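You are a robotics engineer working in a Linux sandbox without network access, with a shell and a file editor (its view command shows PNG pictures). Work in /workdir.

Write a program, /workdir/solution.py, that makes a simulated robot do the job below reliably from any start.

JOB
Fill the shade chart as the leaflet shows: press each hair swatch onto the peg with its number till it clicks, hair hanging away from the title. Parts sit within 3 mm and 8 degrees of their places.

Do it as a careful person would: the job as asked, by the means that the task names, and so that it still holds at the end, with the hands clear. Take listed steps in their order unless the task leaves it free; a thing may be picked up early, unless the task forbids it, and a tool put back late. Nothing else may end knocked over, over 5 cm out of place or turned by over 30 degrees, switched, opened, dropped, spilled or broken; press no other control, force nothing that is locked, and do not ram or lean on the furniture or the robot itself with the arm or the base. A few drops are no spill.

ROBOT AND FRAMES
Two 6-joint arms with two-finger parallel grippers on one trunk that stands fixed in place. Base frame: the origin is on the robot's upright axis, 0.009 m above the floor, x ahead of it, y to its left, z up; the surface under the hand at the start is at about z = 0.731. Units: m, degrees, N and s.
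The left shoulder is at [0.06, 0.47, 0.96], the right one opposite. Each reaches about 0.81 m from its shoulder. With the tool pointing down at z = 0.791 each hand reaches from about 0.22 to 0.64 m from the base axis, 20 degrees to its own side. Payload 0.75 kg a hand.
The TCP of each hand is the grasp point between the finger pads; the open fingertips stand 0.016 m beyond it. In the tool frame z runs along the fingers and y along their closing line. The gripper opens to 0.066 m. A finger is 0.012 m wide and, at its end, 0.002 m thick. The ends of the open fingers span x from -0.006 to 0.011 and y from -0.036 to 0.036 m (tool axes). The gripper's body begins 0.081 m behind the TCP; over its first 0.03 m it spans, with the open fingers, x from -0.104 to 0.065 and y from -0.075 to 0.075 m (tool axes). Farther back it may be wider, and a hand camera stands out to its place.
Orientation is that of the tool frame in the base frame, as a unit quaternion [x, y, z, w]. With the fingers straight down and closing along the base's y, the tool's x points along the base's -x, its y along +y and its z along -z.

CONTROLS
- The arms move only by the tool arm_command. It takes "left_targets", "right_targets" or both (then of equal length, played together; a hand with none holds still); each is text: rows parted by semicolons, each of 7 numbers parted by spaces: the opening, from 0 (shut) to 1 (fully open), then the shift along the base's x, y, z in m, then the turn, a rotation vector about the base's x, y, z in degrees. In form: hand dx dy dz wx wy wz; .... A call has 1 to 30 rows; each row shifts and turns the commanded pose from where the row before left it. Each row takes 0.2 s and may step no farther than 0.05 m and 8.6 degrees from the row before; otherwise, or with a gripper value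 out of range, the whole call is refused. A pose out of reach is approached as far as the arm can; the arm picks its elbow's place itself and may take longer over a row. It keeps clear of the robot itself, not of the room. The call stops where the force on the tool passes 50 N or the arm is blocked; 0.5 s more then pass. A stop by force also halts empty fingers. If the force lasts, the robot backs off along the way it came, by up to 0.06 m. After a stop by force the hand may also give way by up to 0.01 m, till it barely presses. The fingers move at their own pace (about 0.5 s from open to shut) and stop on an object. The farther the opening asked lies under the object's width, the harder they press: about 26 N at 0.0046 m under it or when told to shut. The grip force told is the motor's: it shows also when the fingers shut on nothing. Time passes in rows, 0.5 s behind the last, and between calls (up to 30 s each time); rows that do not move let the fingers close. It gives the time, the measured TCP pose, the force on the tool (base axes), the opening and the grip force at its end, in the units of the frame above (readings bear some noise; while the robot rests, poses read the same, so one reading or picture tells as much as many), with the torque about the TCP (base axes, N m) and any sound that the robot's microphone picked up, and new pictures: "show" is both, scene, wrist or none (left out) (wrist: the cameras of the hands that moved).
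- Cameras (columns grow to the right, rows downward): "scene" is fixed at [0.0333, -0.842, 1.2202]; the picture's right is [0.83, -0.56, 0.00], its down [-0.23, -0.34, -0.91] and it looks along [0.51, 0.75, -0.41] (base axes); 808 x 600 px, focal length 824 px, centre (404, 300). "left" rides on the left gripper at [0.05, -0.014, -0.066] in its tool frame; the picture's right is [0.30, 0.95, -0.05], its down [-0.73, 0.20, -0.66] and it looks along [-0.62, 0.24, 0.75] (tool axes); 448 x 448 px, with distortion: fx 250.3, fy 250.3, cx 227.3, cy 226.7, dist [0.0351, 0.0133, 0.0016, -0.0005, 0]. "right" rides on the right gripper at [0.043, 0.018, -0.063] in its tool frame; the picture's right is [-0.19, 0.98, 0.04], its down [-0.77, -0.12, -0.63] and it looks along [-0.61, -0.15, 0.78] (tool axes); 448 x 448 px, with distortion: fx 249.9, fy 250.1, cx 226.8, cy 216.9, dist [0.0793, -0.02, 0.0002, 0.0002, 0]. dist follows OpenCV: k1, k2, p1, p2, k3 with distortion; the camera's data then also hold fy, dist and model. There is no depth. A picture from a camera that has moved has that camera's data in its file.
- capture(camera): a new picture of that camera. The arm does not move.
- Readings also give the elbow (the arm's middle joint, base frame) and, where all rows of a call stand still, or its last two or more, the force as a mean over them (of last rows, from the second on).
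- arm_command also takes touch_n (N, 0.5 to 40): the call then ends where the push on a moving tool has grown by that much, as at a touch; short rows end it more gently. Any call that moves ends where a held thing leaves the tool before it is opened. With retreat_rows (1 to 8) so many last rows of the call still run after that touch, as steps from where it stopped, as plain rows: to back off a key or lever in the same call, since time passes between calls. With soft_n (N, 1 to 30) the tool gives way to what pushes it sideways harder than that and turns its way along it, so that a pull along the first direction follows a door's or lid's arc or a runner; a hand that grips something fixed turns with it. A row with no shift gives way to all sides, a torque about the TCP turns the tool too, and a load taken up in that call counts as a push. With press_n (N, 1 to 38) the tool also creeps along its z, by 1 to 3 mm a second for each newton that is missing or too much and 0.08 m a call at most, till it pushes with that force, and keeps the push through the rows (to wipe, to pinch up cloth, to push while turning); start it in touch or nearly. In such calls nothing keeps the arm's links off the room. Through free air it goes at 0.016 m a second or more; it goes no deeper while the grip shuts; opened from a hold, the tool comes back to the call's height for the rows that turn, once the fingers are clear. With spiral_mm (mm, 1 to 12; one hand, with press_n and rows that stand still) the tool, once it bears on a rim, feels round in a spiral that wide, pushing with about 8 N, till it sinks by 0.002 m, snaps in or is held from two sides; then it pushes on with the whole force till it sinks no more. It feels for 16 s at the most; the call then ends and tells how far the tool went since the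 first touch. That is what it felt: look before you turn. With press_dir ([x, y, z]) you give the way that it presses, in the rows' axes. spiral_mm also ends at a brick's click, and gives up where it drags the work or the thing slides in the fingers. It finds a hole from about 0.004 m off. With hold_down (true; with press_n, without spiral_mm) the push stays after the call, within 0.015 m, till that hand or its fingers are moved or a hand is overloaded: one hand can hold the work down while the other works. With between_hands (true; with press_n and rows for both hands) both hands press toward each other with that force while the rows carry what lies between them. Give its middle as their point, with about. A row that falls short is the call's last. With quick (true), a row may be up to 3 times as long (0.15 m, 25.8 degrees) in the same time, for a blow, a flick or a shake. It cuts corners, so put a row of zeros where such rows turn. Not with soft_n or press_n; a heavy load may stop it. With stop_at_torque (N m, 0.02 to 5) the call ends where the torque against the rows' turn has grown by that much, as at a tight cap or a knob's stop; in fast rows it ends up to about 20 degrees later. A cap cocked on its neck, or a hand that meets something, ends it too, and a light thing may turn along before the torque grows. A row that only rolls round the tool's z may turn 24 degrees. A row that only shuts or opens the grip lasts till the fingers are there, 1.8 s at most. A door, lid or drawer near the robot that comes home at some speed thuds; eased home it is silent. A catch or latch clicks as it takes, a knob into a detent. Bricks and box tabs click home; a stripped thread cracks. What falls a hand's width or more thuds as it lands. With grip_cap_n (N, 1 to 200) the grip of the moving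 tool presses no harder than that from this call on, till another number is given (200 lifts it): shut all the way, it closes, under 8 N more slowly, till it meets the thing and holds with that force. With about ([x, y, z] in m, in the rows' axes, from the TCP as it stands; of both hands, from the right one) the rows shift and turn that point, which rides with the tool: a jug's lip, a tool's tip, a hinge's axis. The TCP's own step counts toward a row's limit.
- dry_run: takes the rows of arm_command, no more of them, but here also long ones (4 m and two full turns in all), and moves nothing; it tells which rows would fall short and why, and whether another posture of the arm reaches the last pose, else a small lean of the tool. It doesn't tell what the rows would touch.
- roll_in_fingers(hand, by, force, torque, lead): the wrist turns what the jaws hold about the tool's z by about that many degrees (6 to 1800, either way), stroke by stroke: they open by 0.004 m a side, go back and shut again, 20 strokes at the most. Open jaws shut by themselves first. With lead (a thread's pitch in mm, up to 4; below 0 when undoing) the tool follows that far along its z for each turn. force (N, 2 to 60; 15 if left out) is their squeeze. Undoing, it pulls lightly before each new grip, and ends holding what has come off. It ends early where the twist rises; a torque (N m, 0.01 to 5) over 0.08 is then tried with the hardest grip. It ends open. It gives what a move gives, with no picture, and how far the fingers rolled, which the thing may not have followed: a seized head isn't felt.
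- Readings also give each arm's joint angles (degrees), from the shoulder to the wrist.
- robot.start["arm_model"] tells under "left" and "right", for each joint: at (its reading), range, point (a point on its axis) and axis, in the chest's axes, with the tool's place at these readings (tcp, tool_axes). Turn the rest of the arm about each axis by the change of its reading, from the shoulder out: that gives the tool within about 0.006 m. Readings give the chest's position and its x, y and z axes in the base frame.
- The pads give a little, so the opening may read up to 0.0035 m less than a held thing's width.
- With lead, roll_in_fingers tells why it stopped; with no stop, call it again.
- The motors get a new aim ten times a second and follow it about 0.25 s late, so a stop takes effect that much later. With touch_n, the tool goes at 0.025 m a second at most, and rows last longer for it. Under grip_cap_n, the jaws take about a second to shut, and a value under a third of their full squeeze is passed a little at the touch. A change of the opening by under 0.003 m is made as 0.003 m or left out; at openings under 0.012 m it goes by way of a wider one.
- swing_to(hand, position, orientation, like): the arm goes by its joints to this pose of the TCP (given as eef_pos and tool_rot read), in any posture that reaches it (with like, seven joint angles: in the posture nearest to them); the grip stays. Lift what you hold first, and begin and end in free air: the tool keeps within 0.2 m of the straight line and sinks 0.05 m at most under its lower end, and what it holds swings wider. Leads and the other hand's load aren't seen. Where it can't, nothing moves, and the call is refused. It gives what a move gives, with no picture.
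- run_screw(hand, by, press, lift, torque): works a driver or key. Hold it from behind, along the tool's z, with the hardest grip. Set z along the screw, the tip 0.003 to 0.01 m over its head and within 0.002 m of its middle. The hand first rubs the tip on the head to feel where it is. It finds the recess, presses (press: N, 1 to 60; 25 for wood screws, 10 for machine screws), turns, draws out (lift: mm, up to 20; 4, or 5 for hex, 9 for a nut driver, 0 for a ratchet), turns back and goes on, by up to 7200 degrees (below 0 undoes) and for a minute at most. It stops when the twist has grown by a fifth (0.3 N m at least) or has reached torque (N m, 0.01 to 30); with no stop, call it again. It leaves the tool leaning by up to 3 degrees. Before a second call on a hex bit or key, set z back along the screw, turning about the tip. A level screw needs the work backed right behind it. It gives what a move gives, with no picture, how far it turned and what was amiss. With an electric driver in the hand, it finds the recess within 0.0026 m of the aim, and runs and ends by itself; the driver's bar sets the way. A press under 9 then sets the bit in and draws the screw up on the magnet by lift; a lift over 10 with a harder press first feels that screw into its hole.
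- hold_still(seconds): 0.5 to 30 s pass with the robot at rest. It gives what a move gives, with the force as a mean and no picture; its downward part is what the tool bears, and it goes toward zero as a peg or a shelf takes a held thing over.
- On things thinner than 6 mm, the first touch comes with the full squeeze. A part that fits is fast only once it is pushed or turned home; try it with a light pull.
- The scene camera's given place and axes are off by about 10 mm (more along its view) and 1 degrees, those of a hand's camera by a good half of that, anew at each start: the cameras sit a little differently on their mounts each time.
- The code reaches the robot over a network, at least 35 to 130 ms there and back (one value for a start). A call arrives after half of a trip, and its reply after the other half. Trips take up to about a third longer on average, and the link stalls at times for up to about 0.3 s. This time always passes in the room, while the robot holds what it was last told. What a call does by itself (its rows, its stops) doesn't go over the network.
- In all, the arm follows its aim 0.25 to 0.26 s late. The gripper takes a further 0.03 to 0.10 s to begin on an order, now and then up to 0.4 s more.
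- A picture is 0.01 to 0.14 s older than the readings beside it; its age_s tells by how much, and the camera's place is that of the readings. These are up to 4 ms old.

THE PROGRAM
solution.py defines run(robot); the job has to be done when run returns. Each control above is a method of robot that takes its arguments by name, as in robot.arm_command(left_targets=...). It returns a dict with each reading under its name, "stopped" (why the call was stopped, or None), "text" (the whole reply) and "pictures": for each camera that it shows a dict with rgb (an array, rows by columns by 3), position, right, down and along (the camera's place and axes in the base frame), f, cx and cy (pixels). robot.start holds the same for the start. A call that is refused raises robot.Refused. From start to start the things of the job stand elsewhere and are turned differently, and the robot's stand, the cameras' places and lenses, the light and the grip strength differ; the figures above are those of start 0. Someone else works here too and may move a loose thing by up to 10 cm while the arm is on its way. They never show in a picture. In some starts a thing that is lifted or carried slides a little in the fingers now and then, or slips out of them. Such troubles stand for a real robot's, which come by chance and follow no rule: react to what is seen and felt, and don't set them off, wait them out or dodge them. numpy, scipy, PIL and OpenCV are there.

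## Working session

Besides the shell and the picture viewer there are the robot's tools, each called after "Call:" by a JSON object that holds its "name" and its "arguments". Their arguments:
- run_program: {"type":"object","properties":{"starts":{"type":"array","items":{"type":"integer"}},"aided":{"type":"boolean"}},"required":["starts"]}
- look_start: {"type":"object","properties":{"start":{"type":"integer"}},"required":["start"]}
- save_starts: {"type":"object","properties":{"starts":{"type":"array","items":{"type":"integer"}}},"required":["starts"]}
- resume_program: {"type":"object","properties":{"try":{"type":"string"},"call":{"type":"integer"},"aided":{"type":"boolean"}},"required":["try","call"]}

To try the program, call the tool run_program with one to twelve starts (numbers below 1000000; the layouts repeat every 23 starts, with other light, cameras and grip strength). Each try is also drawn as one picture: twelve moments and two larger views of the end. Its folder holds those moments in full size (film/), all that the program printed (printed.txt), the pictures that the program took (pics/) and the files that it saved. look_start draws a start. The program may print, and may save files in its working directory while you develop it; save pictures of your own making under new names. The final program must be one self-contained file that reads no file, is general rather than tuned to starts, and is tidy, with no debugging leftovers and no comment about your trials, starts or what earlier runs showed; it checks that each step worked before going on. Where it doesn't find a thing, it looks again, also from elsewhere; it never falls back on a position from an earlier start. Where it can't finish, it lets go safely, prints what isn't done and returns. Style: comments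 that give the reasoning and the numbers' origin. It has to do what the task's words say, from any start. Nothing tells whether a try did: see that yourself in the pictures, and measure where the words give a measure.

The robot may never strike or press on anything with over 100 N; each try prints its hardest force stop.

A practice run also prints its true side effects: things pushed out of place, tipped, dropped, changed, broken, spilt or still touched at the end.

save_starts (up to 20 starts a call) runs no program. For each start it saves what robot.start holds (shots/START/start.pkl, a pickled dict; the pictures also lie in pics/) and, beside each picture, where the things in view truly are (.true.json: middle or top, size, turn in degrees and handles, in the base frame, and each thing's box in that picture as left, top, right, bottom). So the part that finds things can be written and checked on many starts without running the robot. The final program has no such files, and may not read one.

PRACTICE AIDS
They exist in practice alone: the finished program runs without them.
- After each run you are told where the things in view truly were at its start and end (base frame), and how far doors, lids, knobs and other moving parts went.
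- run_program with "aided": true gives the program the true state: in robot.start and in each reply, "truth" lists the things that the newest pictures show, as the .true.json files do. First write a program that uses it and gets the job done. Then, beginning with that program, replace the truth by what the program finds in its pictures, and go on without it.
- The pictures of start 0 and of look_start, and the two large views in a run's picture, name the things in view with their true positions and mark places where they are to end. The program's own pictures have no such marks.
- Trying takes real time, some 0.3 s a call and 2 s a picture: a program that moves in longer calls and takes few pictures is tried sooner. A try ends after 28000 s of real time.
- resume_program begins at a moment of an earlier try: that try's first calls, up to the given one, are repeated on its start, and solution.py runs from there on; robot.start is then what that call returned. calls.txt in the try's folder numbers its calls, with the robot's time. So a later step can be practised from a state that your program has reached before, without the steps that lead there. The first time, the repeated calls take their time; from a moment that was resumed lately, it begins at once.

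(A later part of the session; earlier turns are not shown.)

```bash
cd /workdir && cat src/p2_see.py src/p3_things.py
```

```text
# ---------------------------------------------------------------------------
# Seeing: outlines of known shapes are fitted to the edges in a hand camera's picture
# ---------------------------------------------------------------------------

# Points on an outline, the way it runs there, the way out of the shape, and whether the inside
# is brighter (1), darker (-1) or only different (0).
Outline = namedtuple("Outline", "points along outward contrast")
# A fitted pose; for each outline point whether it is in sight and whether an edge lies on it;
# and how firmly the edges hold the pose (an information matrix).
Fit = namedtuple("Fit", "pose outline seen found firmness")


def stroke(start, end, count, outward, contrast):
    points = np.linspace(start, end, count)
    same = np.ones((count, 1))
    return Outline(points, same * unit(points[-1] - points[0]), same * outward,
                   np.full(count, contrast))


def join(outlines):
    return Outline(*(np.concatenate(part) for part in zip(*outlines)))


def select(outline, keep):
    return Outline(*(part[keep] for part in outline))


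def blocks(normals, limits, eye, points):
    """Whether the convex body (normals . p <= limits) lies between the eye and each point."""
    gap = limits - points @ normals.T
    rate = (eye - points) @ normals.T + 1e-12
    enter = np.where(rate < 0, gap / rate, 0).max(-1)
    leave = np.where(rate > 0, gap / rate, 1).min(-1)
    return np.maximum(enter, 0) < np.minimum(leave, 1)


# A finger is a wedge. In the tip's frame: where its far, near, inner and outer face end, and how
# they flare toward the wrist. Measured from the fingers' outlines in the hand cameras.
FINGER_END = np.array([-0.0045, 0.0054, 0.0, 0.002])
FINGER_FLARE = np.array([-0.342, 0.210, 0.090, 0.413])


def finger_point(x_face, y_face, side, width, height):
    faces = FINGER_END + FINGER_FLARE * height
    return np.array([faces[x_face], side * (width / 2 + faces[y_face]), -height])


def finger_outline(width):
    strokes = []
    for side in (1, -1):
        for x_face, y_face, outward in ((0, 2, [-1, -side, 0]), (1, 3, [1, 0, 0.3])):
            ends = [finger_point(x_face, y_face, side, width, h) for h in (0.002, 0.026)]
            strokes.append(stroke(*ends, 16, outward, -1))
        middle = side * width / 2 * Y
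        strokes.append(stroke(middle - 0.0035 * X, middle + 0.004 * X, 10, [0, -side, 1], -1))
    return join(strokes)


class View:
    """A hand camera's picture, with the arm's state when it was taken."""

    def __init__(self, picture, arm):
        self.picture, self.arm = picture, arm
        self.rgb = picture["rgb"].astype(np.float32)
        self.joints, self.width = arm.joints, arm.width
        self.locate()

    def locate(self):
        self.tip = self.arm.tip_at(self.joints)
        self.pose = self.tip @ self.arm.camera

    def pixels(self, points):
        """OpenCV's lens model; points far outside the view get a pixel outside the picture."""
        lens = self.picture
        k1, k2, p1, p2 = lens.get("dist", np.zeros(5))[:4]
        ray = (points - place_of(self.pose)) @ self.pose[:3, :3]
        depth = np.maximum(ray[..., 2], 0.65 * length(ray[..., :2]) + 1e-6)
        x, y = ray[..., 0] / depth, ray[..., 1] / depth
        r2 = x * x + y * y
        radial = 1 + k1 * r2 + k2 * r2 * r2
        column = lens["f"] * (x * radial + 2 * p1 * x * y + p2 * (r2 + 2 * x * x))
        row = lens.get("fy", lens["f"]) * (y * radial + 2 * p2 * x * y + p1 * (r2 + 2 * y * y))
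        return np.stack([column + lens["cx"], row + lens["cy"]], -1)

    def sample(self, pixels, image=None):
        image = self.rgb if image is None else image
        where = pixels.astype(np.float32).reshape(-1, *pixels.shape[-2:])
        values = cv2.remap(image, where, None, cv2.INTER_LINEAR, borderMode=cv2.BORDER_REPLICATE)
        return values.reshape(pixels.shape[:-1] + image.shape[2:])

    def colours(self, points):
        return self.sample(self.pixels(points))

    def frames(self, points):
        pixels = self.pixels(points)
        return ((pixels > 3) & (pixels < np.array(self.rgb.shape[1::-1]) - 4)).all(-1)

    def shows(self, points):
        """In the picture and not behind a finger (grown by 1 mm, except on its inner face)."""
        shown = self.frames(points)
        local = (points - place_of(self.tip)) @ self.tip[:3, :3]
        outward = np.array([-1, 1, -1, 1])
        for side in (1, -1):
            normals = (np.array([X, X, side * Y, side * Y]) + np.outer(FINGER_FLARE, Z))
            limits = FINGER_END + [-0.001, 0.001, self.width / 2, self.width / 2 + 0.001]
            shown &= ~blocks(np.vstack([normals * outward[:, None], Z]),
                             np.r_[limits * outward, 0.001], place_of(self.arm.camera), local)
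        return shown


def edge_normals(view, outline, pose):
    points = carry(pose, outline.points)
    pixels = view.pixels(points)
    along = unit(view.pixels(carry(pose, outline.points + 1e-4 * outline.along)) - pixels)
    outward = view.pixels(carry(pose, outline.points + 1e-4 * outline.outward)) - pixels
    normals = along[:, ::-1] * [-1, 1]
    return pixels, along, normals * np.where((normals * outward).sum(1) < 0, -1, 1)[:, None]


def find_edges(view, outline, pose, reach):
    """For each outline point the best edge across it, within reach pixels."""
    pixels, along, normals = edge_normals(view, outline, pose)
    steps = np.arange(-reach - 1.5, reach + 1.6, 0.5)
    line = pixels[:, None] + normals[:, None] * steps[:, None]
    profile = np.mean([view.sample(line + k * along[:, None]) for k in range(-2, 3)], 0)
    drop = (profile[:, :-4] + profile[:, 1:-3] - profile[:, 3:-1] - profile[:, 4:]) / 2
    contrast = outline.contrast[:, None]
    strength = np.where(contrast == 0, length(drop) / 3**0.5, drop.mean(-1) * contrast)
    before, here, after = strength[:, :-2], strength[:, 1:-1], strength[:, 2:]
    # Three grey levels are above the grain. Strength saturates, so that bold print nearby does
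    # not draw the outline off a faint edge.
    peak = (here >= before) & (here > after) & (here > 3)
    merit = peak * here / (np.abs(here) + 10) * np.exp(-(steps[3:-3] / reach) ** 2)
    best = np.arange(len(pixels)), merit.argmax(1)
    between = (before - after)[best] / (2 * (before - 2 * here + after)[best] - 1e-6)
    offset = steps[3:-3][best[1]] + 0.5 * np.clip(between, -1, 1)
    weight = peak[best] * here[best] / (np.abs(here[best]) + 10)
    return pixels + normals * offset[:, None], normals, weight


def fit_outline(view, shape, expected, spread, reach, start=None, occluded=True):
    """Moves a shape till its outline lies on the picture's edges.

    shape(eye) gives the outline as seen from a point in its own frame. spread tells how far
    (shift, turn; own axes) the pose may be from the expected one. The search for edges begins
    reach pixels wide and narrows down.
    """
    pose = expected if start is None else start
    prior = np.diag(np.asarray(spread, float) ** -2)
    nudges = np.array([pose_from(1e-5 * step) for step in np.eye(6)])
    for width in [*np.geomspace(max(reach, 2), 2, 5), 2]:
        outline = shape(place_of(inverse(pose) @ view.pose))
        seen = (view.shows if occluded else view.frames)(carry(pose, outline.points))
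        edges, normals, weight = find_edges(view, outline, pose, round(2 * width) / 2)
        for _ in range(4):
            pixels = view.pixels(carry(pose, outline.points))
            miss = ((edges - pixels) * normals).sum(1)
            slopes = ((view.pixels(carry(pose @ nudges, outline.points)) - pixels)
                      * normals).sum(-1) / 1e-5
            trust = seen * weight / ((width / 4) ** 2 + miss**2)
            firmness = (slopes * trust) @ slopes.T
            pull = slopes @ (trust * miss) - prior @ vector_from(inverse(expected) @ pose)
            pose = pose @ pose_from(np.linalg.solve(firmness + prior, pull))
    return Fit(pose, outline, seen, seen & (weight > 0) & (np.abs(miss) < 1.1), firmness)


def support(fit, part=True):
    """The share of the outline in sight (or of a part of it) that lies on edges."""
    return (fit.found & part).sum() / max((fit.seen & part).sum(), 1)


def scan(view, outline, near, radius, yaws, cell):
    """Tries an outline shifted and turned in the plane of a pose. Gives (score, pose), best first.

    The picture is redrawn as seen square on, and only the directions of its edges are kept, so
    that light and colour cast don't matter. Outline points with and without a known contrast
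    may lie at different heights, so each kind gets a drawing of its own.
    """
    margin = int(length(outline.points[:, :2]).max() / cell) + 3
    steps = np.arange(-int(radius / cell) - margin, int(radius / cell) + margin + 1) * cell
    plane = grid(steps, steps, [0]).reshape(len(steps), len(steps), 3)
    signed = outline.contrast != 0
    layers = []
    for kind in (signed, ~signed):
        points = carry(near, plane + Z * outline.points[kind, 2].sum() / max(kind.sum(), 1))
        drawing = cv2.GaussianBlur(np.log(view.colours(points) + 20), (0, 0), 0.7)
        slope = (cv2.Sobel(drawing, -1, 0, 1) + 1j * cv2.Sobel(drawing, -1, 1, 0)) / 8
        slope *= view.shows(points)[..., None]
        faint = 0.015**2    # steps in brightness of 1.5 % a cell count half
        if kind is signed:
            layer = slope.mean(-1) / np.sqrt(np.abs(slope.mean(-1)) ** 2 + faint)
        else:
            layer = (slope**2).mean(-1) / ((np.abs(slope) ** 2).mean(-1) + faint)
        layers += [layer.real, layer.imag]
    layers = np.stack(layers, -1).astype(np.float32)
    scores = []
    for yaw in yaws:
        cells = np.round(carry(turn("z", yaw), outline.points)[:, :2] / cell).astype(int) + margin
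        angle = np.arctan2(outline.outward[:, 1], outline.outward[:, 0]) + yaw
        wanted = [-outline.contrast * np.cos(angle), -outline.contrast * np.sin(angle),
                  ~signed * np.cos(2 * angle), ~signed * np.sin(2 * angle)]
        stencil = np.zeros((2 * margin + 1, 2 * margin + 1, 4), np.float32)
        np.add.at(stencil, tuple(cells.T), np.transpose(wanted) / len(cells))
        scores.append(cv2.matchTemplate(layers, stencil, cv2.TM_CCORR))
    best, which = np.max(scores, 0), np.argmax(scores, 0)
    peaks = np.argwhere((best == cv2.dilate(best, np.ones((7, 7)))) & (best > 0.02))
    peaks = sorted(map(tuple, peaks), key=lambda peak: -best[peak])[:40]
    return [(best[i, j], near @ level(*plane[i + margin, j + margin], yaws[which[i, j]]))
            for i, j in peaks]


def locate_camera(arm, views):
    """Finds where the camera truly sits, from where it sees the fingers.

    The median of several pictures keeps the fingers and blurs the room away. The data give the
    camera's place within about 6 mm and 0.6 degrees.
    """
    picture = dict(views[0].picture, rgb=np.median([view.rgb for view in views], 0))
    view, outline = View(picture, arm), finger_outline(views[0].width)
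    normals = edge_normals(view, outline, view.tip)[2]
    shade = np.log(cv2.GaussianBlur(view.rgb.max(-1), (0, 0), 2) + 20)
    tries = view.tip @ shift(*grid(*[np.linspace(-0.02, 0.02, 29)] * 3).T)
    pixels = view.pixels(carry(tries, outline.points))
    step = view.sample(pixels + 4 * normals, shade) - view.sample(pixels - 4 * normals, shade)
    fit = fit_outline(view, lambda eye: outline, view.tip, [0.005] * 3 + [0.5 * DEG] * 3, 10,
                      start=tries[step.mean(1).argmax()], occluded=False)
    if support(fit) < 0.7:
        raise Setback(f"the {arm.side} camera does not make out its fingers")
    arm.camera = inverse(fit.pose) @ view.pose
    for view in views:
        view.locate()


# ---------------------------------------------------------------------------
# The kit. Its proportions were measured from pictures, for a chart 0.32 m wide; the true size
# is found at each start. Frames: x toward the title (away from the hair), y to the left, z up.
# The chart's origin is the middle of its face, a swatch's the middle of its clip's underside.
# ---------------------------------------------------------------------------

BOARD = np.array([0.135, 0.160, 0.008])     # half sizes, as are the next four
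PEG = np.array([0.003, 0.006, 0.0035])
CLIP = np.array([0.009, 0.012, 0.0085])
STRIPE = np.array([0.0367, 0.0162])         # the grey field under each swatch
CHIP = np.array([0.0082, 0.0097])           # the colour sample beside it
# The pegs in the leaflet's order: row by row, beginning at the title.
PEGS = grid(0.0858 - 0.0775 * np.arange(3), 0.1240 - 0.07454 * np.arange(4), [0])
ROWS = [[0, 1, 2, 3], [4, 5, 6, 7], [8, 9, 10, 11]]
LAST_ROW = ROWS[-1]
STRIPE_AT = np.array([-0.0242, 0, 0])       # from the peg, as are the next two
CHIP_AT = np.array([-0.0215, -0.0290, 0])
NUMBER_AT = np.array([0.0, -0.0330, 0])
TITLE_FROM = 0.1106
BEVEL = 0.0014
HAIR_END = -0.0576


def hair_sections(share):
    """Middles and half axes of the tuft's oval cross-sections, from root (0) to end (1)."""
    def curve(*values):
        return np.polyval(np.polyfit([0, 0.5, 1], values, 2), share)
    middles = np.stack([-0.010 - 0.046 * share, 0 * share, curve(0.0052, 0.0041, 0.0014)], 1)
    halves = np.stack([0 * share, curve(0.0075, 0.0125, 0.0162), curve(0.0037, 0.004, 0.003)], 1)
    return middles, halves


HAIR_MIDDLES, HAIR_HALVES = hair_sections(np.linspace(0.08, 0.9, 20))


def rectangle(middle, half, corner, counts, contrast):
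    strokes = []
    for axis, other, size, span, count in zip((X, Y), (Y, X), half, half[1::-1], counts):
        for side in (1, -1):
            centre, run = middle + side * size * axis, (span - corner) * other
            strokes.append(stroke(centre - run, centre + run, count, side * axis, contrast))
    return join(strokes)


def chart_outline(scale):
    parts = [rectangle(np.zeros(3), BOARD, 0.005, (40, 34), 0),
             stroke([TITLE_FROM, -0.155, 0], [TITLE_FROM, 0.155, 0], 60, -X, -1)]
    for peg in PEGS:
        parts.append(rectangle(peg + STRIPE_AT, STRIPE, 0.006, (4, 12), -1))
        parts.append(rectangle(peg + CHIP_AT, CHIP, 0.004, (5, 4), 0))
    outline = join(parts)
    return outline._replace(points=outline.points * scale)


def clip_outline(eye):
    """The clip's silhouette, and the creases round its top, which is its brightest face."""
    middle, strokes = CLIP * Z, []
    for run, first, second in itertools.product(range(3), (1, -1), (1, -1)):
        faces = np.array([first * np.eye(3)[run - 1], second * np.eye(3)[run - 2]])
        facing = faces @ (eye - middle) > np.abs(faces) @ CLIP
        outward, along = faces.sum(0), np.eye(3)[run]
        axis = middle + outward * (CLIP - BEVEL)
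        if facing.sum() == 1:
            across = unit(np.cross(along, eye - axis))
            outward = across * np.sign(across @ outward)
            centre = axis + BEVEL * outward
        elif facing.all() and outward[2] > 0:
            centre, outward = axis + BEVEL * unit(outward), outward - 2 * Z
        else:
            continue
        span = along * (CLIP - 0.0025)
        on_top = faces.sum(0)[2] > 0
        strokes.append(stroke(centre - span, centre + span, 10 if on_top else 5, outward,
                              int(on_top)))
    return join(strokes)


def hair_outline(eye):
    sides = []
    for side in (1, -1):
        rim = HAIR_MIDDLES
        for _ in range(2):
            along = unit(np.gradient(rim, axis=0))
            outward = side * unit(np.cross(along, eye - rim))
            rim = HAIR_MIDDLES + HAIR_HALVES * unit(HAIR_HALVES * outward)
        sides.append(Outline(rim, along, outward, np.zeros(len(rim), int)))
    return join(sides + [stroke([HAIR_END, -0.009, 0.0014], [HAIR_END, 0.009, 0.0014], 6, -X, 0)])


def box_blocks(middle, half, eye, points):
    return blocks(np.vstack([np.eye(3), -np.eye(3)]), np.r_[half + middle, half - middle],
                  eye, points)


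def tuft_blocks(eye, points, grown=0.0):
    normals = np.array([X, -X, Y + 0.19 * X, -Y + 0.19 * X, Z - 0.06 * X, -Z])
    return blocks(normals, np.add([-0.009, -HAIR_END, 0.007, 0.007, 0.010, 0], grown), eye, points)


def swatch_blocks(pose, scale, eye, points):
    """Whether a swatch, grown by the 2 mm that its pose may be off, hides each point."""
    own = carry(inverse(pose), np.vstack([eye, points])) / scale
    return box_blocks(CLIP * Z, CLIP + 0.002, own[0], own[1:]) | tuft_blocks(own[0], own[1:], 0.002)


def swatch_outline(eye, scale):
    eye = eye / scale
    clip, hair = clip_outline(eye), hair_outline(eye)
    outline = join([select(clip, ~tuft_blocks(eye, clip.points)),
                    select(hair, ~box_blocks(CLIP * Z, CLIP + 0.001, eye, hair.points))])
    return outline._replace(points=outline.points * scale)
```

```bash
cd /workdir && cat src/p4_chart.py src/p5_swatch.py
```

```text
# ---------------------------------------------------------------------------
# Finding the chart, which also serves as the target for calibrating the arms
# ---------------------------------------------------------------------------

def flatten(pose, z):
    return level(*pose[:2, 3], z, yaw_of(pose))


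class Chart:
    """The chart's pose, the scale that the whole kit shares, and the pegs that are filled."""

    def __init__(self):
        self.pose, self.scale, self.filled = None, 1.0, set()

    @property
    def table(self):
        return self.pose[2, 3] - 2 * BOARD[2] * self.scale

    def seat(self, peg, pose=None):
        """The pose of a swatch that is home on this peg."""
        return (self.pose if pose is None else pose) @ shift(*PEGS[peg] * self.scale)

    def beyond(self, points, pose=None):
        """How far points lie outside the board, seen from above."""
        local = carry(inverse(self.pose if pose is None else pose), points)
        return (np.abs(local[..., :2]) - BOARD[:2] * self.scale).max(-1)

    def fit(self, view, pose, scale, loose=()):
        """The chart's pose near the given one, or None. loose: poses of swatches not on pegs.

        A right fit has over nine tenths of the outline in sight on edges, one a peg off far less.
        """
        outline, start = chart_outline(scale), None
        for swatch in [*loose, *(self.seat(peg, pose) for peg in self.filled)]:
            outline = select(outline, ~swatch_blocks(swatch, scale, place_of(view.pose),
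                                                     carry(pose, outline.points)))
        for reach in (12, 8):
            fit = fit_outline(view, lambda eye: outline, pose, [0.02] * 3 + [3 * DEG] * 3, reach,
                              start)
            start = fit.pose
        # A close look shows few edges. They do within 0.025 m, a third of the pegs' spacing, of
        # where the chart was last seen.
        if support(fit) < 0.88 or fit.found.sum() < 150:
            if (self.pose is None or apart(fit.pose, self.pose) > 0.025
                    or tilt_of(fit.pose) > 3 * DEG or support(fit) < 0.8 or fit.found.sum() < 28):
                return None
        from_camera = inverse(view.pose) @ fit.pose
        from_camera[:3, 3] *= self.scale / scale
        return view.pose @ from_camera

    def search(self, view, near, radius, sizes=(1.0,), loose=()):
        """The chart's pose in a view, within radius and 30 degrees of another; None if not seen."""
        yaws = np.arange(-30, 31, 3) * DEG
        guesses = [(score, pose, scale) for scale in self.scale * np.array(sizes) for score, pose
                   in scan(view, chart_outline(scale), near, radius, yaws, 0.003)[:3]]
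        for _, pose, scale in sorted(guesses, key=lambda guess: -guess[0])[:6]:
            pose = self.fit(view, pose, scale, loose)
            if pose is not None:
                return pose
        return None


# What an arm's errors are expected to be: its mount, its joints, their bending, its fingers.
ERROR_SPREAD = np.r_[[0.004] * 3, [0.4 * DEG] * 3, [1 * DEG] * 3, [2.5 * DEG] * 3,
                     [0.5 * DEG] * 3, [0.002] * 3, [0.8 * DEG] * 3]


def calibrate(arms, chart, sightings):
    """Finds the arms' errors and the chart's pose and scale that explain the sightings best.

    A sighting is a view and where its camera stood over a chart of scale 1. The arms' travel
    between views supplies the scale. Gives the largest distance left unexplained.
    """
    joints = np.array([view.joints for view, _ in sightings])

    def misfit(values):
        chart.pose, chart.scale = level(*values[:4]), values[4]
        for arm, errors in zip(arms, values[5:].reshape(len(arms), -1) * ERROR_SPREAD):
            arm.base_error = shift(*arm.shoulder) @ pose_from(errors[:6]) @ shift(*-arm.shoulder)
            arm.joint_error, arm.sag = errors[6:12], errors[12:15]
            arm.tip_in_tool = TIP @ pose_from(errors[15:])
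        seen = np.array([camera for _, camera in sightings])
        seen[:, :3, 3] *= chart.scale
        seen = chart.pose @ seen
        read = np.empty_like(seen)
        for arm in arms:
            own = [view.arm is arm for view, _ in sightings]
            read[own] = arm.tip_at(joints[own]) @ arm.camera
        turned = Rotation.from_matrix((seen @ inverse(read))[:, :3, :3]).as_rotvec()
        return np.c_[place_of(seen) - place_of(read), turned]

    noise = np.r_[[0.0007] * 3, [0.15 * DEG] * 3]
    start = np.r_[place_of(chart.pose), yaw_of(chart.pose), chart.scale,
                  np.zeros(len(arms) * len(ERROR_SPREAD))]
    best = least_squares(lambda values: np.r_[(misfit(values) / noise).ravel(), values[5:],
                                              (values[4] - 1) / 0.05],
                         start, x_scale="jac").x
    return length(misfit(best)[:, :3]).max()


# ---------------------------------------------------------------------------
# The leaflet stands right behind the chart: an obstacle, and it bears pictures of swatches
# ---------------------------------------------------------------------------

LEAFLET_SLOPE = turn("y", -62 * DEG)
# Its dark "from above" panel is the one part that stands out in any light. In sheet widths:
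LEAFLET_PANEL = rectangle(np.array([0.164, -0.3205, 0]), [0.121, 0.1445], 0.01, (20, 20), -1)


class Leaflet:
    def __init__(self, chart, views):
        behind = flatten(chart.pose, chart.table) @ shift(BOARD[0] * chart.scale + 0.04)
        guesses = []
        for view, width in itertools.product(views, (0.38, 0.42, 0.46)):
            panel = LEAFLET_PANEL._replace(points=LEAFLET_PANEL.points * width)
            guesses += [(score, pose, view, panel, width) for score, pose
                        in scan(view, panel, behind @ LEAFLET_SLOPE, 0.24, [0], 0.005)[:1]]
        for _, pose, view, panel, width in sorted(guesses, key=lambda guess: -guess[0]):
            fit = fit_outline(view, lambda eye: panel, pose, [0.03] * 3 + [4 * DEG] * 3, 10)
            if fit.found.mean() > 0.65 and support(fit) > 0.9:
                # Its foot is on the table, which settles its distance and so its size.
                eye, ray = place_of(view.pose), place_of(fit.pose) - place_of(view.pose)
                farther = (chart.table - eye[2]) / ray[2]
                self.pose = level(*eye + farther * ray, yaw_of(fit.pose @ inverse(LEAFLET_SLOPE)))
                self.half_width = farther * width / 2
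                return
        raise Setback("the leaflet is not in sight")

    def faces(self):
        """The sheet and its stand as a convex body; the stand is about half as deep as wide."""
        return np.array([LEAFLET_SLOPE[:3, 2], X, Y, -Y]), np.array([0, 1, 1, 1]) * self.half_width

    def gap(self, points):
        normals, limits = self.faces()
        return (carry(inverse(self.pose), points) @ normals.T - limits).max(-1)

    def hides(self, eye, points):
        own = inverse(self.pose)
        return blocks(*self.faces(), carry(own, eye[None])[0], carry(own, points))


# ---------------------------------------------------------------------------
# Finding swatches, and reading which peg each one belongs on
# ---------------------------------------------------------------------------

# How far a swatch that lies flat may be from a first guess.
LYING = [0.006, 0.006, 0.0007, 0.4 * DEG, 0.4 * DEG, 10 * DEG]
# One that has fallen on a peg or on the board's edge leans by up to about 25 degrees.
LEANING = [0.005, 0.005, 0.005, 12 * DEG, 8 * DEG, 10 * DEG]
FACE = grid(np.linspace(-0.8, 0.8, 11), np.linspace(-0.85, 0.85, 17), [2]) * CLIP


def fit_swatch(view, pose, scale, spread=LYING, reach=0.003):
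    """A swatch's pose near the given one, and its merit: 1 for a perfect fit, 0 for none."""
    distance = length(place_of(pose) - place_of(view.pose))
    fit = fit_outline(view, lambda eye: swatch_outline(eye, scale), pose, spread,
                      2 + reach * view.picture["f"] / distance)
    hair = fit.outline.points[:, 0] < -0.011 * scale
    if fit.seen[~hair].sum() <= 0.6 * (~hair).sum() or fit.seen[hair].sum() <= hair.sum() / 4:
        return fit.pose, 0.0
    return fit.pose, 0.65 * support(fit, ~hair) + 0.35 * support(fit, hair)


def face_reader(view, near, scale):
    """A function that gives the print on a clip's top, for poses near the given one."""
    per_metre = view.picture["f"] / length(place_of(near) - place_of(view.pose))
    grey = np.log(view.rgb.mean(-1) + 20)
    fine, broad = (cv2.GaussianBlur(grey, (0, 0), size * per_metre) for size in (0.0006, 0.002))

    def read(poses):
        values = view.sample(view.pixels(carry(poses, FACE * scale)), fine - broad)
        return unit(values - values.mean(-1, keepdims=True))
    return read


def track_swatch(view, expected, spread, scale, face=0 * FACE[:, 0], count=2000):
    """Searches widely for a swatch's pose, by breeding the best of many random tries.

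    It goes by the edges and by the clip's face, if that is known: between the fingers the
    clip's creases are too dim to hold a fit. Also gives the likeness to that face (1 at best).
    """
    read = face_reader(view, expected, scale)
    smooth = cv2.GaussianBlur(np.log(view.rgb + 20), (0, 0), 1.2)
    top = shift(z=2 * CLIP[2] * scale)
    random = np.random.default_rng(0)
    steps, pose = random.normal(size=(count, 6)), expected
    for noise in np.geomspace(0.3, 0.03, 12):
        tries = expected @ top @ pose_from(steps * spread) @ inverse(top)
        outline = swatch_outline(place_of(inverse(pose) @ view.pose), scale)
        shown = view.shows(carry(pose, outline.points))
        across = 1.5 * edge_normals(view, outline, pose)[2]
        pixels = view.pixels(carry(tries, outline.points))
        edges = length(view.sample(pixels + across, smooth) - view.sample(pixels - across, smooth))
        likeness = read(tries) @ face
        order = np.argsort(0.03 * np.abs(steps).sum(1) - likeness
                           - 2 * (edges / (edges + 0.15)) @ shown / (shown.sum() + 1))
        pose, best = tries[order[0]], steps[order[:30]]
        first, second, third = best[random.integers(30, size=(3, 500))]
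        steps = np.vstack([best, first + (second - third) / 2 + random.normal(0, noise, (500, 6))])
    return pose, likeness[order[0]]


def upright(pose, pivot):
    """The pose that a leaning swatch takes when the fingers shut on it at a point of its own."""
    middle = pose @ shift(*pivot)
    return flatten(middle, middle[2, 3]) @ shift(*-pivot)


def spine(pose, scale):
    """Points along a swatch; it lies within about 0.016 m of them."""
    return carry(pose, np.linspace(0, -0.046 * scale * X, 4))


def spacing(pose, other, scale):
    """The least distance between the spines of two swatches, seen from above."""
    between = spine(pose, scale)[..., None, :2] - spine(other, scale)[..., None, :, :2]
    return length(between).min((-1, -2))


def spot_swatches(view, near, radius, scale, may_lean=False):
    """(merit, pose) of all that looks like a swatch lying level with a pose and near it.

    Real swatches score over 0.5 in the scan and about 0.95 in the fit; a fit that has slipped
    along one scores less, and is left to lose against the right one.
    """
    from_above = swatch_outline(5 * Z, scale)
    spotted = []
    for score, guess in scan(view, from_above, near, radius, np.arange(0, 360, 10) * DEG, 0.0015):
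        if score < 0.45:
            break
        pose, merit = fit_swatch(view, guess, scale)
        pose = flatten(pose, near[2, 3])
        if (may_lean and merit < 0.85 and score > 0.6
                and all(spacing(guess, other, scale) > 0.015 for _, other in spotted)):
            leaning = track_swatch(view, guess, LEANING, scale, count=6000)[0]
            leaning, better = fit_swatch(view, leaning, scale, [0.002] * 3 + [3 * DEG] * 3, 0.001)
            if tilt_of(leaning) < 5 * DEG and abs(leaning[2, 3] - near[2, 3]) < 0.004:
                leaning, better = fit_swatch(view, flatten(leaning, near[2, 3]), scale)
            if better > merit + 0.1 and abs(spine(leaning, scale)[:, 2].min() - near[2, 3]) < 0.007:
                pose, merit = leaning, better - 0.03
        if merit > 0.76:
            spotted.append((merit + score / 2, pose))
    return sorted(spotted, key=lambda one: -one[0])


def patch(view, pose, half):
    """The picture of a rectangle (half sizes), seen square on; None where it is hidden."""
    points = grid(np.linspace(1, -1, 32) * half[0], np.linspace(1, -1, 48) * half[1], [0])
    points = carry(pose, points).reshape(32, 48, 3)
    return view.colours(points) if view.shows(points).mean() > 0.97 else None


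def lettering(image):
    """The ink of a printed number at a standard size, and the colour of its ground.

    Clip and chart bear the same type at different sizes, so the two can be laid on each other.
    """
    grey = image.mean(-1)
    dark, light = np.percentile(grey, [4, 75])
    ink = np.clip((light - grey) / (light - dark + 1) - 0.2, 0, 1).astype(np.float32) + 1e-6
    moments = cv2.moments(ink)
    middle = np.array([moments["m10"], moments["m01"]]) / moments["m00"]
    spread = np.sqrt(np.array([moments["mu20"], moments["mu02"]]) / moments["m00"])
    where = grid(np.linspace(-2, 2, 20), np.linspace(-1.8, 1.8, 36))[:, ::-1] * spread + middle
    ink = cv2.remap(ink, where.reshape(20, 36, 2).astype(np.float32), None, cv2.INTER_LINEAR)
    strokes = cv2.GaussianBlur(ink, (0, 0), 1.2) - cv2.GaussianBlur(ink, (0, 0), 4)
    legible = np.clip(4 * (light - dark) / light - 0.6, 0, 1)     # glare can wash a number out
    return legible * unit(strokes.ravel()), np.median(image[grey >= light], 0)


# What one picture tells of a swatch or of a peg's field. Near, legible pictures weigh more.
Reading = namedtuple("Reading", "number colour weight")


def read_off(view, number, number_half, colour, colour_half):
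    printed, coloured = patch(view, number, number_half), patch(view, colour, colour_half)
    if printed is None or coloured is None:
        return []
    strokes, white = lettering(printed)
    ray = place_of(view.pose) - place_of(number)
    weight = (0.05 + strokes @ strokes) * ray[2] / length(ray) ** 3
    return [Reading(strokes, np.median(coloured, (0, 1)) / white, weight)]


def read_field(view, seat, scale):
    return read_off(view, seat @ shift(*NUMBER_AT * scale), np.array([0.0105, 0.0163]) * scale,
                    seat @ shift(*CHIP_AT * scale), CHIP * scale / 2)


def read_swatch(view, pose, scale):
    return read_off(view, pose @ shift(z=2 * CLIP[2] * scale), (CLIP - 0.0012) * scale,
                    pose @ shift(-0.035 * scale, 0, 0.007), np.array([0.01, 0.005]) * scale)


def summary(readings):
    weights = [reading.weight for reading in readings]
    return (np.average([reading.number for reading in readings], 0, weights),
            np.average([reading.colour for reading in readings], 0, weights))


def mismatch(swatch_readings, field_readings):
    """About 0.15 for a swatch and its own field, and 0.35 or more for any other.

    The number tells like shades apart, and the colour like numbers (0.8 and 0.9). Against their
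    whites, hair is a third darker than its printed sample. Hue counts more than brightness.
    """
    if not swatch_readings:
        return 1.0
    (number, hair), (printed, chip) = summary(swatch_readings), summary(field_readings)
    tint = np.log((hair + 0.05) / (0.65 * chip + 0.13))
    return (1 - number @ unit(printed)) / 2 + length(tint - 0.65 * tint.mean())
```

```bash
cd /workdir && cat src/p6_scene.py; cat dev/x4.py dev/logger.py dev/mk.py
```

```text
# ---------------------------------------------------------------------------
# The scene: what lies where, how the hands get about in it, and how they look round
# ---------------------------------------------------------------------------

TABLE_GUESS = 0.735     # the task's figure; good to 0.01 m, which does for looking round
STAND_X = 0.19          # the robot's own stand begins just behind this line
CRUISE = 0.06           # a carried swatch passes 0.02 m over those on the chart, and no higher

# The hand's corners in the tip's frame: fingers, body (the task's figures), camera housing.
HAND = np.vstack([grid([-0.005, 0.005], [-0.036, 0.036], [0]),
                  grid([-0.03, 0.02], [-0.06, 0.06], [-0.05]),
                  grid([-0.04, 0.065], [-0.075, 0.075], [-0.085, -0.13]),
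                  grid([-0.108], [-0.03, 0.03], [-0.097]),
                  grid([-0.145], [-0.03, 0.03], [-0.13, -0.18])])

# Looks at the table, for the left arm and mirrored for the right: x, y, yaw, pitch. The first
# six cover the arm's half of the work top; the others add its rim and what the fingers hid.
OUTLOOKS = [(0.29, 0.35, -6, -10), (0.46, 0.37, -6, -10), (0.55, 0.24, -6, 0),
            (0.42, 0.18, -6, -10), (0.29, 0.19, -6, -10), (0.30, 0.03, -6, -5),
            (0.36, 0.27, -6, 0), (0.50, 0.30, -6, 0), (0.54, 0.42, 10, 0),
            (0.38, 0.46, 30, -10), (0.42, 0.12, -45, 5), (0.38, 0.10, -130, -10),
            (0.38, 0.28, -130, -10), (0.36, 0.48, -130, -10)]
# Looks at the chart from all round, in its frame (x, y, z, yaw, pitch). They turn each wrist
# joint through the range that it will work in, which sets the joints' errors apart.
CHART_LOOKS = [(-0.17, 0.07, 0.10, -10, 0), (-0.15, 0.10, 0.05, 0, 20),
               (-0.10, 0.13, 0.06, -45, 0), (-0.06, 0.17, 0.06, -90, 0),
               (-0.02, 0.21, 0.06, -125, 0), (0.02, 0.16, 0.06, -55, 30),
               (-0.14, 0.22, 0.10, -60, 10)]
# The strip between the arms where the chart is sought, and the sizes it may seem to have
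# while neither its scale nor its distance is known.
MIDDLE = shift(0.48, 0, TABLE_GUESS + 2 * BOARD[2])
ANY_SIZE = np.arange(0.88, 1.13, 0.04)


def mirrored(arm, x, y, z, yaw, pitch):
    return shift(x, arm.sign * y, z) @ stance(arm.sign * yaw * DEG, pitch * DEG)


def outlook(arm, x, y, yaw, pitch):
    return mirrored(arm, x, y, TABLE_GUESS + 0.135, yaw, pitch)


class Swatch:
    """A loose swatch."""

    def __init__(self, pose, merit):
        self.pose, self.merit, self.readings = pose, merit, []


class Scene:
    def __init__(self, robot):
        self.arms = [Arm(robot, side) for side in ("left", "right")]
        self.chart, self.leaflet = Chart(), None
        self.fields = []        # for each peg, readings of its number and colour sample
        self.loose = []

    # Getting about

    def room(self, tips):
        """How far the hand stays from the leaflet and from the robot's stand."""
        corners = carry(tips, HAND)
        room = corners[..., 0].min(-1) - STAND_X + 0.02
        return np.minimum(room, self.leaflet.gap(corners).min(-1)) if self.leaflet else room

    def park(self, arm):
        rest = mirrored(arm, 0.30, 0.46, TABLE_GUESS + 0.17, 0, 0)
        if arm.off(rest) > 0.04:
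            self.glide(arm, rest)

    def travel(self, arm, goal):
        """One arm works at a time; the other waits beside the work."""
        for other in self.arms:
            if other is not arm:
                self.park(other)
        self.glide(arm, goal)

    def glide(self, arm, goal):
        """Up, across and down. Where the hand would swing near something, it turns elsewhere."""
        table = TABLE_GUESS if self.chart.pose is None else self.chart.table
        ends = [shift(z=max(0, table + CRUISE - tip[2, 3])) @ tip for tip in (arm.tip, goal)]
        open_place = np.array([0.42, arm.sign * 0.28, 0])
        routes = []
        for share in (0, 0.3, 0.6, 1):
            by_way_of = [shift(*share * (open_place - place_of(tip @ shift(z=-0.2)))[:2]) @ tip
                         for tip in ends if share]
            stops = [arm.tip, ends[0], *by_way_of, ends[1], goal]
            routes.append(np.vstack([arm.path(*leg) for leg in zip(stops, stops[1:])]))
        enough = min(0.03, self.room(np.array([arm.tip, goal, *ends])).min() - 0.003)
        drive({arm: max(routes, key=lambda route: min(self.room(route).min(), enough))})

    def look_from(self, arm, tip):
        arm.opening = FULL_OPENING
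        self.travel(arm, tip)
        return arm.look()

    # Looking round

    def get_bearings(self, aside):
        """Calibrates cameras and arms, and finds the chart, the leaflet and the swatches.

        aside shifts all looks, so that a second attempt sees things from elsewhere.
        """
        survey, sightings = [], []
        for arm in self.arms:
            views = [self.look_from(arm, aside @ outlook(arm, *where)) for where in OUTLOOKS[:6]]
            locate_camera(arm, views)
            survey += views
            self.calibrate_by(views[-1], sightings)
            if not any(view.arm is arm for view, _ in sightings):
                self.calibrate_by(self.look_from(arm, outlook(arm, 0.27, 0.1, -10, 5)), sightings)
            if not sightings:
                raise Setback("the chart is not in sight")
            for where in CHART_LOOKS:
                tip = aside @ self.chart.pose @ mirrored(arm, *where)
                if arm.slack(tip) > 0:
                    self.calibrate_by(self.look_from(arm, tip), sightings)
            if sum(view.arm is arm for view, _ in sightings) < 4:
                raise Setback(f"the {arm.side} camera sees too little of the chart")
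        views = survey + [view for view, _ in sightings if view not in survey]
        for view in views:
            view.locate()
        self.leaflet = Leaflet(self.chart, views)
        self.fields = [sum((read_field(view, self.chart.seat(peg), self.chart.scale)
                            for view in views), []) for peg in range(len(PEGS))]
        if not all(self.fields):
            raise Setback("not all numbers on the chart could be read")
        for view in survey:
            self.take_in(view)

    def calibrate_by(self, view, sightings):
        chart = self.chart
        pose = chart.fit(view, chart.pose, chart.scale) if sightings else None
        if pose is None:
            pose = chart.search(view, MIDDLE, 0.2, ANY_SIZE)
        if pose is not None:
            camera = inverse(pose) @ view.pose
            camera[:3, 3] /= chart.scale
            sightings.append((view, camera))
            chart.pose = flatten(pose, pose[2, 3])
            # The model leaves about 0.5 mm unexplained while the chart lies still.
            if calibrate(self.arms, chart, sightings) > 0.003:
                raise Setback("the chart was moved between two looks")

    def take_in(self, view, may_lean=False):
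        """Notes the loose swatches that a view shows, on the table or on the chart."""
        chart, scale = self.chart, self.chart.scale
        eye, axis = place_of(view.pose), view.pose[:3, 2]
        for height in (chart.table, chart.pose[2, 3]):
            middle = shift(*eye + axis * (height - eye[2]) / axis[2])
            for merit, pose in spot_swatches(view, middle, 0.19, scale, may_lean):
                on_chart = chart.beyond(spine(pose, scale)[:1])[0] < 0
                if ((on_chart == (height > chart.table) or tilt_of(pose) > 5 * DEG)
                        and not self.leaflet.hides(eye, spine(pose, scale)).any()
                        and all(spacing(pose, chart.seat(peg), scale) > 0.015
                                for peg in chart.filled)):
                    self.note(view, merit, pose)

    def note(self, view, merit, pose):
        """Of sightings that overlap, the best one stands."""
        scale = self.chart.scale
        rivals = [one for one in self.loose if spacing(pose, one.pose, scale) < 0.018]
        swatch = next((one for one in rivals if apart(pose, one.pose) < 0.004
                       and abs(yaw_of(inverse(pose) @ one.pose)) < 10 * DEG), None)
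        if swatch is None:
            if any(one.merit >= merit for one in rivals):
                return
            swatch = Swatch(pose, merit)
            self.loose = [one for one in self.loose if one not in rivals] + [swatch]
        if merit > swatch.merit:
            swatch.pose, swatch.merit = pose, merit
        swatch.readings += read_swatch(view, pose, scale)

    def matches(self):
        """For each free peg the loose swatch that belongs on it, where one has been seen."""
        free = [peg for peg in range(len(PEGS)) if peg not in self.chart.filled]
        costs = np.array([[mismatch(swatch.readings, self.fields[peg]) for peg in free]
                          for swatch in self.loose]).reshape(-1, len(free))
        # A swatch isn't made to fit a peg only because that peg is left over.
        return {free[column]: self.loose[row] for row, column in zip(*linear_sum_assignment(costs))
                if costs[row, column] < costs[row].min() + 0.1}

    def swatch_for(self, peg, near):
        """The swatch for a peg. If it isn't known, looks round, beginning near a pose."""
        looks = [(arm, outlook(arm, *where)) for arm in self.arms for where in OUTLOOKS]
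        while peg not in self.matches():
            if not looks:
                raise DeadEnd("its swatch is nowhere to be seen")
            looks.sort(key=lambda look: apart(look[1] @ shift(-0.07), near))
            self.take_in(self.look_from(*looks.pop(0)), may_lean=True)
        return self.matches()[peg]

    def see_chart(self, view):
        """Takes the chart's pose from a view."""
        chart, loose = self.chart, [swatch.pose for swatch in self.loose]
        pose = chart.fit(view, chart.pose, chart.scale, loose)
        if pose is None:
            pose = chart.search(view, chart.pose, 0.13, loose=loose)
        if pose is None:
            raise Setback("the chart is not where it was")
        DBG('   chart', vector_from(inverse(chart.pose) @ pose) * MMD)
        # The fit is best near the hand, so that is where it is laid level.
        near = shift(*place_of(inverse(pose) @ view.tip)[:2])
        chart.pose = flatten(pose @ near, chart.pose[2, 3]) @ inverse(near)

    def find_chart(self):
        """Looks for the chart from where the hands are, and then from farther off."""
        looks = [(arm, arm.tip) for arm in self.arms]
        looks += [(arm, outlook(arm, *where)) for arm in self.arms for where in OUTLOOKS[3:6]]
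        for arm, tip in looks:
            with suppress(Setback):
                return self.see_chart(self.look_from(arm, tip))
        raise DeadEnd("the chart is nowhere to be seen")

    def review(self):
        """Looks the chart over from both sides; a peg that is seen bare no longer counts as filled.

        A swatch on its peg fits with a merit over 0.75, a bare peg with less than 0.55.
        """
        chart, merits = self.chart, dict.fromkeys(self.chart.filled, 0)
        for arm in self.arms:
            view = self.look_from(arm, outlook(arm, max(chart.pose[0, 3] - 0.11, 0.27), 0.14, -15, 0))
            with suppress(Setback):
                self.see_chart(view)
                for peg in merits:
                    merits[peg] = max(merits[peg], fit_swatch(view, chart.seat(peg), chart.scale)[1])
        DBG('review', np.array(list(merits.values())) * 100)
        chart.filled -= {peg for peg, merit in merits.items() if 0 < merit < 0.6}


def run(robot):
    scene=restore(robot);job=Job(scene);chart=scene.chart;arm=scene.arms[0];s=chart.scale
    peg=3
    for x,turned,pitch,cap in [(-20,0,0,200),(-30,0,0,200),(-40,0,0,200),(-50,0,0,200),(-56,0,0,200),(-30,15,45,200),(-30,30,45,200),(-38,15,45,200),(-38,30,45,200),(-38,-30,40,200),(-30,-45,40,200),(-46,15,35,8),(-46,-30,45,8),(-52,0,45,8),(-46,15,35,200),(-46,-30,45,200),(-52,0,45,200)]:
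        tip=shift(x/1000*s,0,.0065)@stance(turned*DEG,pitch*DEG)@shift(z=.005)
        g=Grasp(arm,tip,.032/np.cos(turned*DEG),0,False)
        for _ in range(2):
          try:
            w=scene.swatch_for(peg,job.last_seen[peg].pose);e=Errand(scene,w,g,peg);p0=w.pose;e.inspect()
            DBG('MOVED',vector_from(inverse(p0)@w.pose)*MMD);break
          except Setback as err: DBG('SETBACK',err)
        try:
            arm.stay(1,grip_cap_n=cap)
            take_hold(g,w.pose,1);arm.stay(5);w0=arm.width;t=arm.tip
            arm.move(shift(z=.02)@t,.01);arm.look();w1=arm.width
            DBG('TEST',x,turned,pitch,cap,w0*1000,w1*1000,_LOG.log[-2][2]['left_finger_force'],(place_of(t)-place_of(w.pose@tip))*1000)
            arm.settle(t,.005)
        except Setback as err: DBG('SETBACK',err)
        arm.opening=.045;let_go(arm)


import pickle as _pickle
np.set_printoptions(precision=1,suppress=True,linewidth=200)
MMD=np.r_[[1000]*3,[1/DEG]*3]
_DBG=open('dbg.txt','w')
def _fmt(a):
    if isinstance(a,Grasp):
        y,n,r=Rotation.from_matrix((a.tip@POINTING_DOWN)[:3,:3]).as_euler('ZYX')/DEG
        return '%s(%d,%d%s%s)'%(a.arm.side[0].upper(),abs(round(y)),round(-n),',r%d'%round(r) if abs(r)>1 else '',',hair%d'%(a.tip[0,3]*1000) if a.tip[0,3]<-.02 else '')
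    if isinstance(a,np.ndarray) and a.shape==(4,4): return '<%.0f %.0f %.0f %.0fd>'%(*a[:3,3]*1000,yaw_of(a)/DEG)
    if isinstance(a,(float,np.floating)): return '%.3g'%a
    return str(a)
def DBG(*a):
    _DBG.write('%d %.0fs %s\n'%(len(_LOG.log)-1,max(x[2].get('time_s',0) for x in _LOG.log[-3:]),' '.join(map(_fmt,a))));_DBG.flush()
_settle=Arm.settle
def _s(self,goal,*a,**k):
    n=len(_LOG.log);_settle(self,goal,*a,**k);DBG('   settle',len(_LOG.log)-n,(place_of(self.tip)-place_of(goal))*1000)
Arm.settle=_s
_grip=Arm.grip
def _g(self,o):
    _grip(self,o);DBG('   grip',o*1000.,self.width*1000)
Arm.grip=_g
_print=print
def print(*a): _print(*a);DBG('PRINT',*a)
class _Logged:
    def __init__(self, robot):
        self._r=robot; self.start=robot.start; self.Refused=robot.Refused; self.log=[('start',{},self._slim(robot.start))]
    def _slim(self,d):
        d=dict(d)
        if d.get('pictures'):
            d['pictures']={c:dict(p,rgb=cv2.imencode('.png',p['rgb'])[1]) for c,p in d['pictures'].items()}
        return d
    def __getattr__(self,n):
        f=getattr(self._r,n)
        def g(**k):
            d=f(**k); self.log.append((n,k,self._slim(d)))
            h=[l for l in d['text'].split('\n') if l.startswith('heard')]
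            if h: DBG('   ',h)
            if d['stopped'] and 'spiral_mm' not in k: DBG('STOP',d['stopped'])
            return d
        return g
_run=run
_LOG=None
_bear=Scene.get_bearings
def _b(self,aside):
    try: _bear(self,aside)
    except Setback as e: DBG('SETBACK bearings',e);raise
    _pickle.dump(({a.side:{k:getattr(a,k) for k in 'base_error joint_error sag tip_in_tool camera'.split()} for a in self.arms},self.chart.pose,self.chart.scale,self.leaflet.__dict__,[summary(f) for f in self.fields],[(w.pose,w.merit,summary(w.readings)) for w in self.loose if w.readings]),open('cal.pkl','wb'))
    DBG('bearings',self.chart.pose,self.chart.scale,len(self.loose),sorted(self.matches()))
Scene.get_bearings=_b
def run(robot):
    global _LOG
    _LOG=r=_Logged(robot)
    try: _run(r)
    finally: _pickle.dump(r.log,open('log.pkl','wb'))
"""mk.py [exp.py [run_dir]]: builds solution.py = src + experiment + logger, with the run's calibration embedded"""
import sys,glob,base64
t=''.join(open(f).read() for f in sorted(glob.glob('/workdir/src/p*.py')))
if len(sys.argv)>2:
    t+='''

_STATE=%r
def restore(robot):
    import base64,pickle
    robot.start['pictures']={h:dict(position=[0,0,0],right=X,down=Y,along=Z) for h in ('left','right')}
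    S=Scene(robot);P,S.chart.pose,S.chart.scale,*rest=pickle.loads(base64.b64decode(_STATE))
    for a in S.arms: a.__dict__.update(P[a.side])
    if rest:
        S.leaflet=Leaflet.__new__(Leaflet);S.leaflet.__dict__.update(rest[0])
        S.fields=[[Reading(*f,1000.)] for f in rest[1]]
        for pose,merit,r in rest[2]:
            S.loose.append(Swatch(pose,merit));S.loose[-1].readings=[Reading(*r,30.)]
    return S
'''%base64.b64encode(open(sys.argv[2]+'/cal.pkl','rb').read())
if len(sys.argv)>1: t+='\n\n'+open(sys.argv[1]).read()
open('/workdir/solution.py','w').write(t+open('/workdir/dev/logger.py').read())
compile(open('/workdir/solution.py').read(),'solution.py','exec')
```

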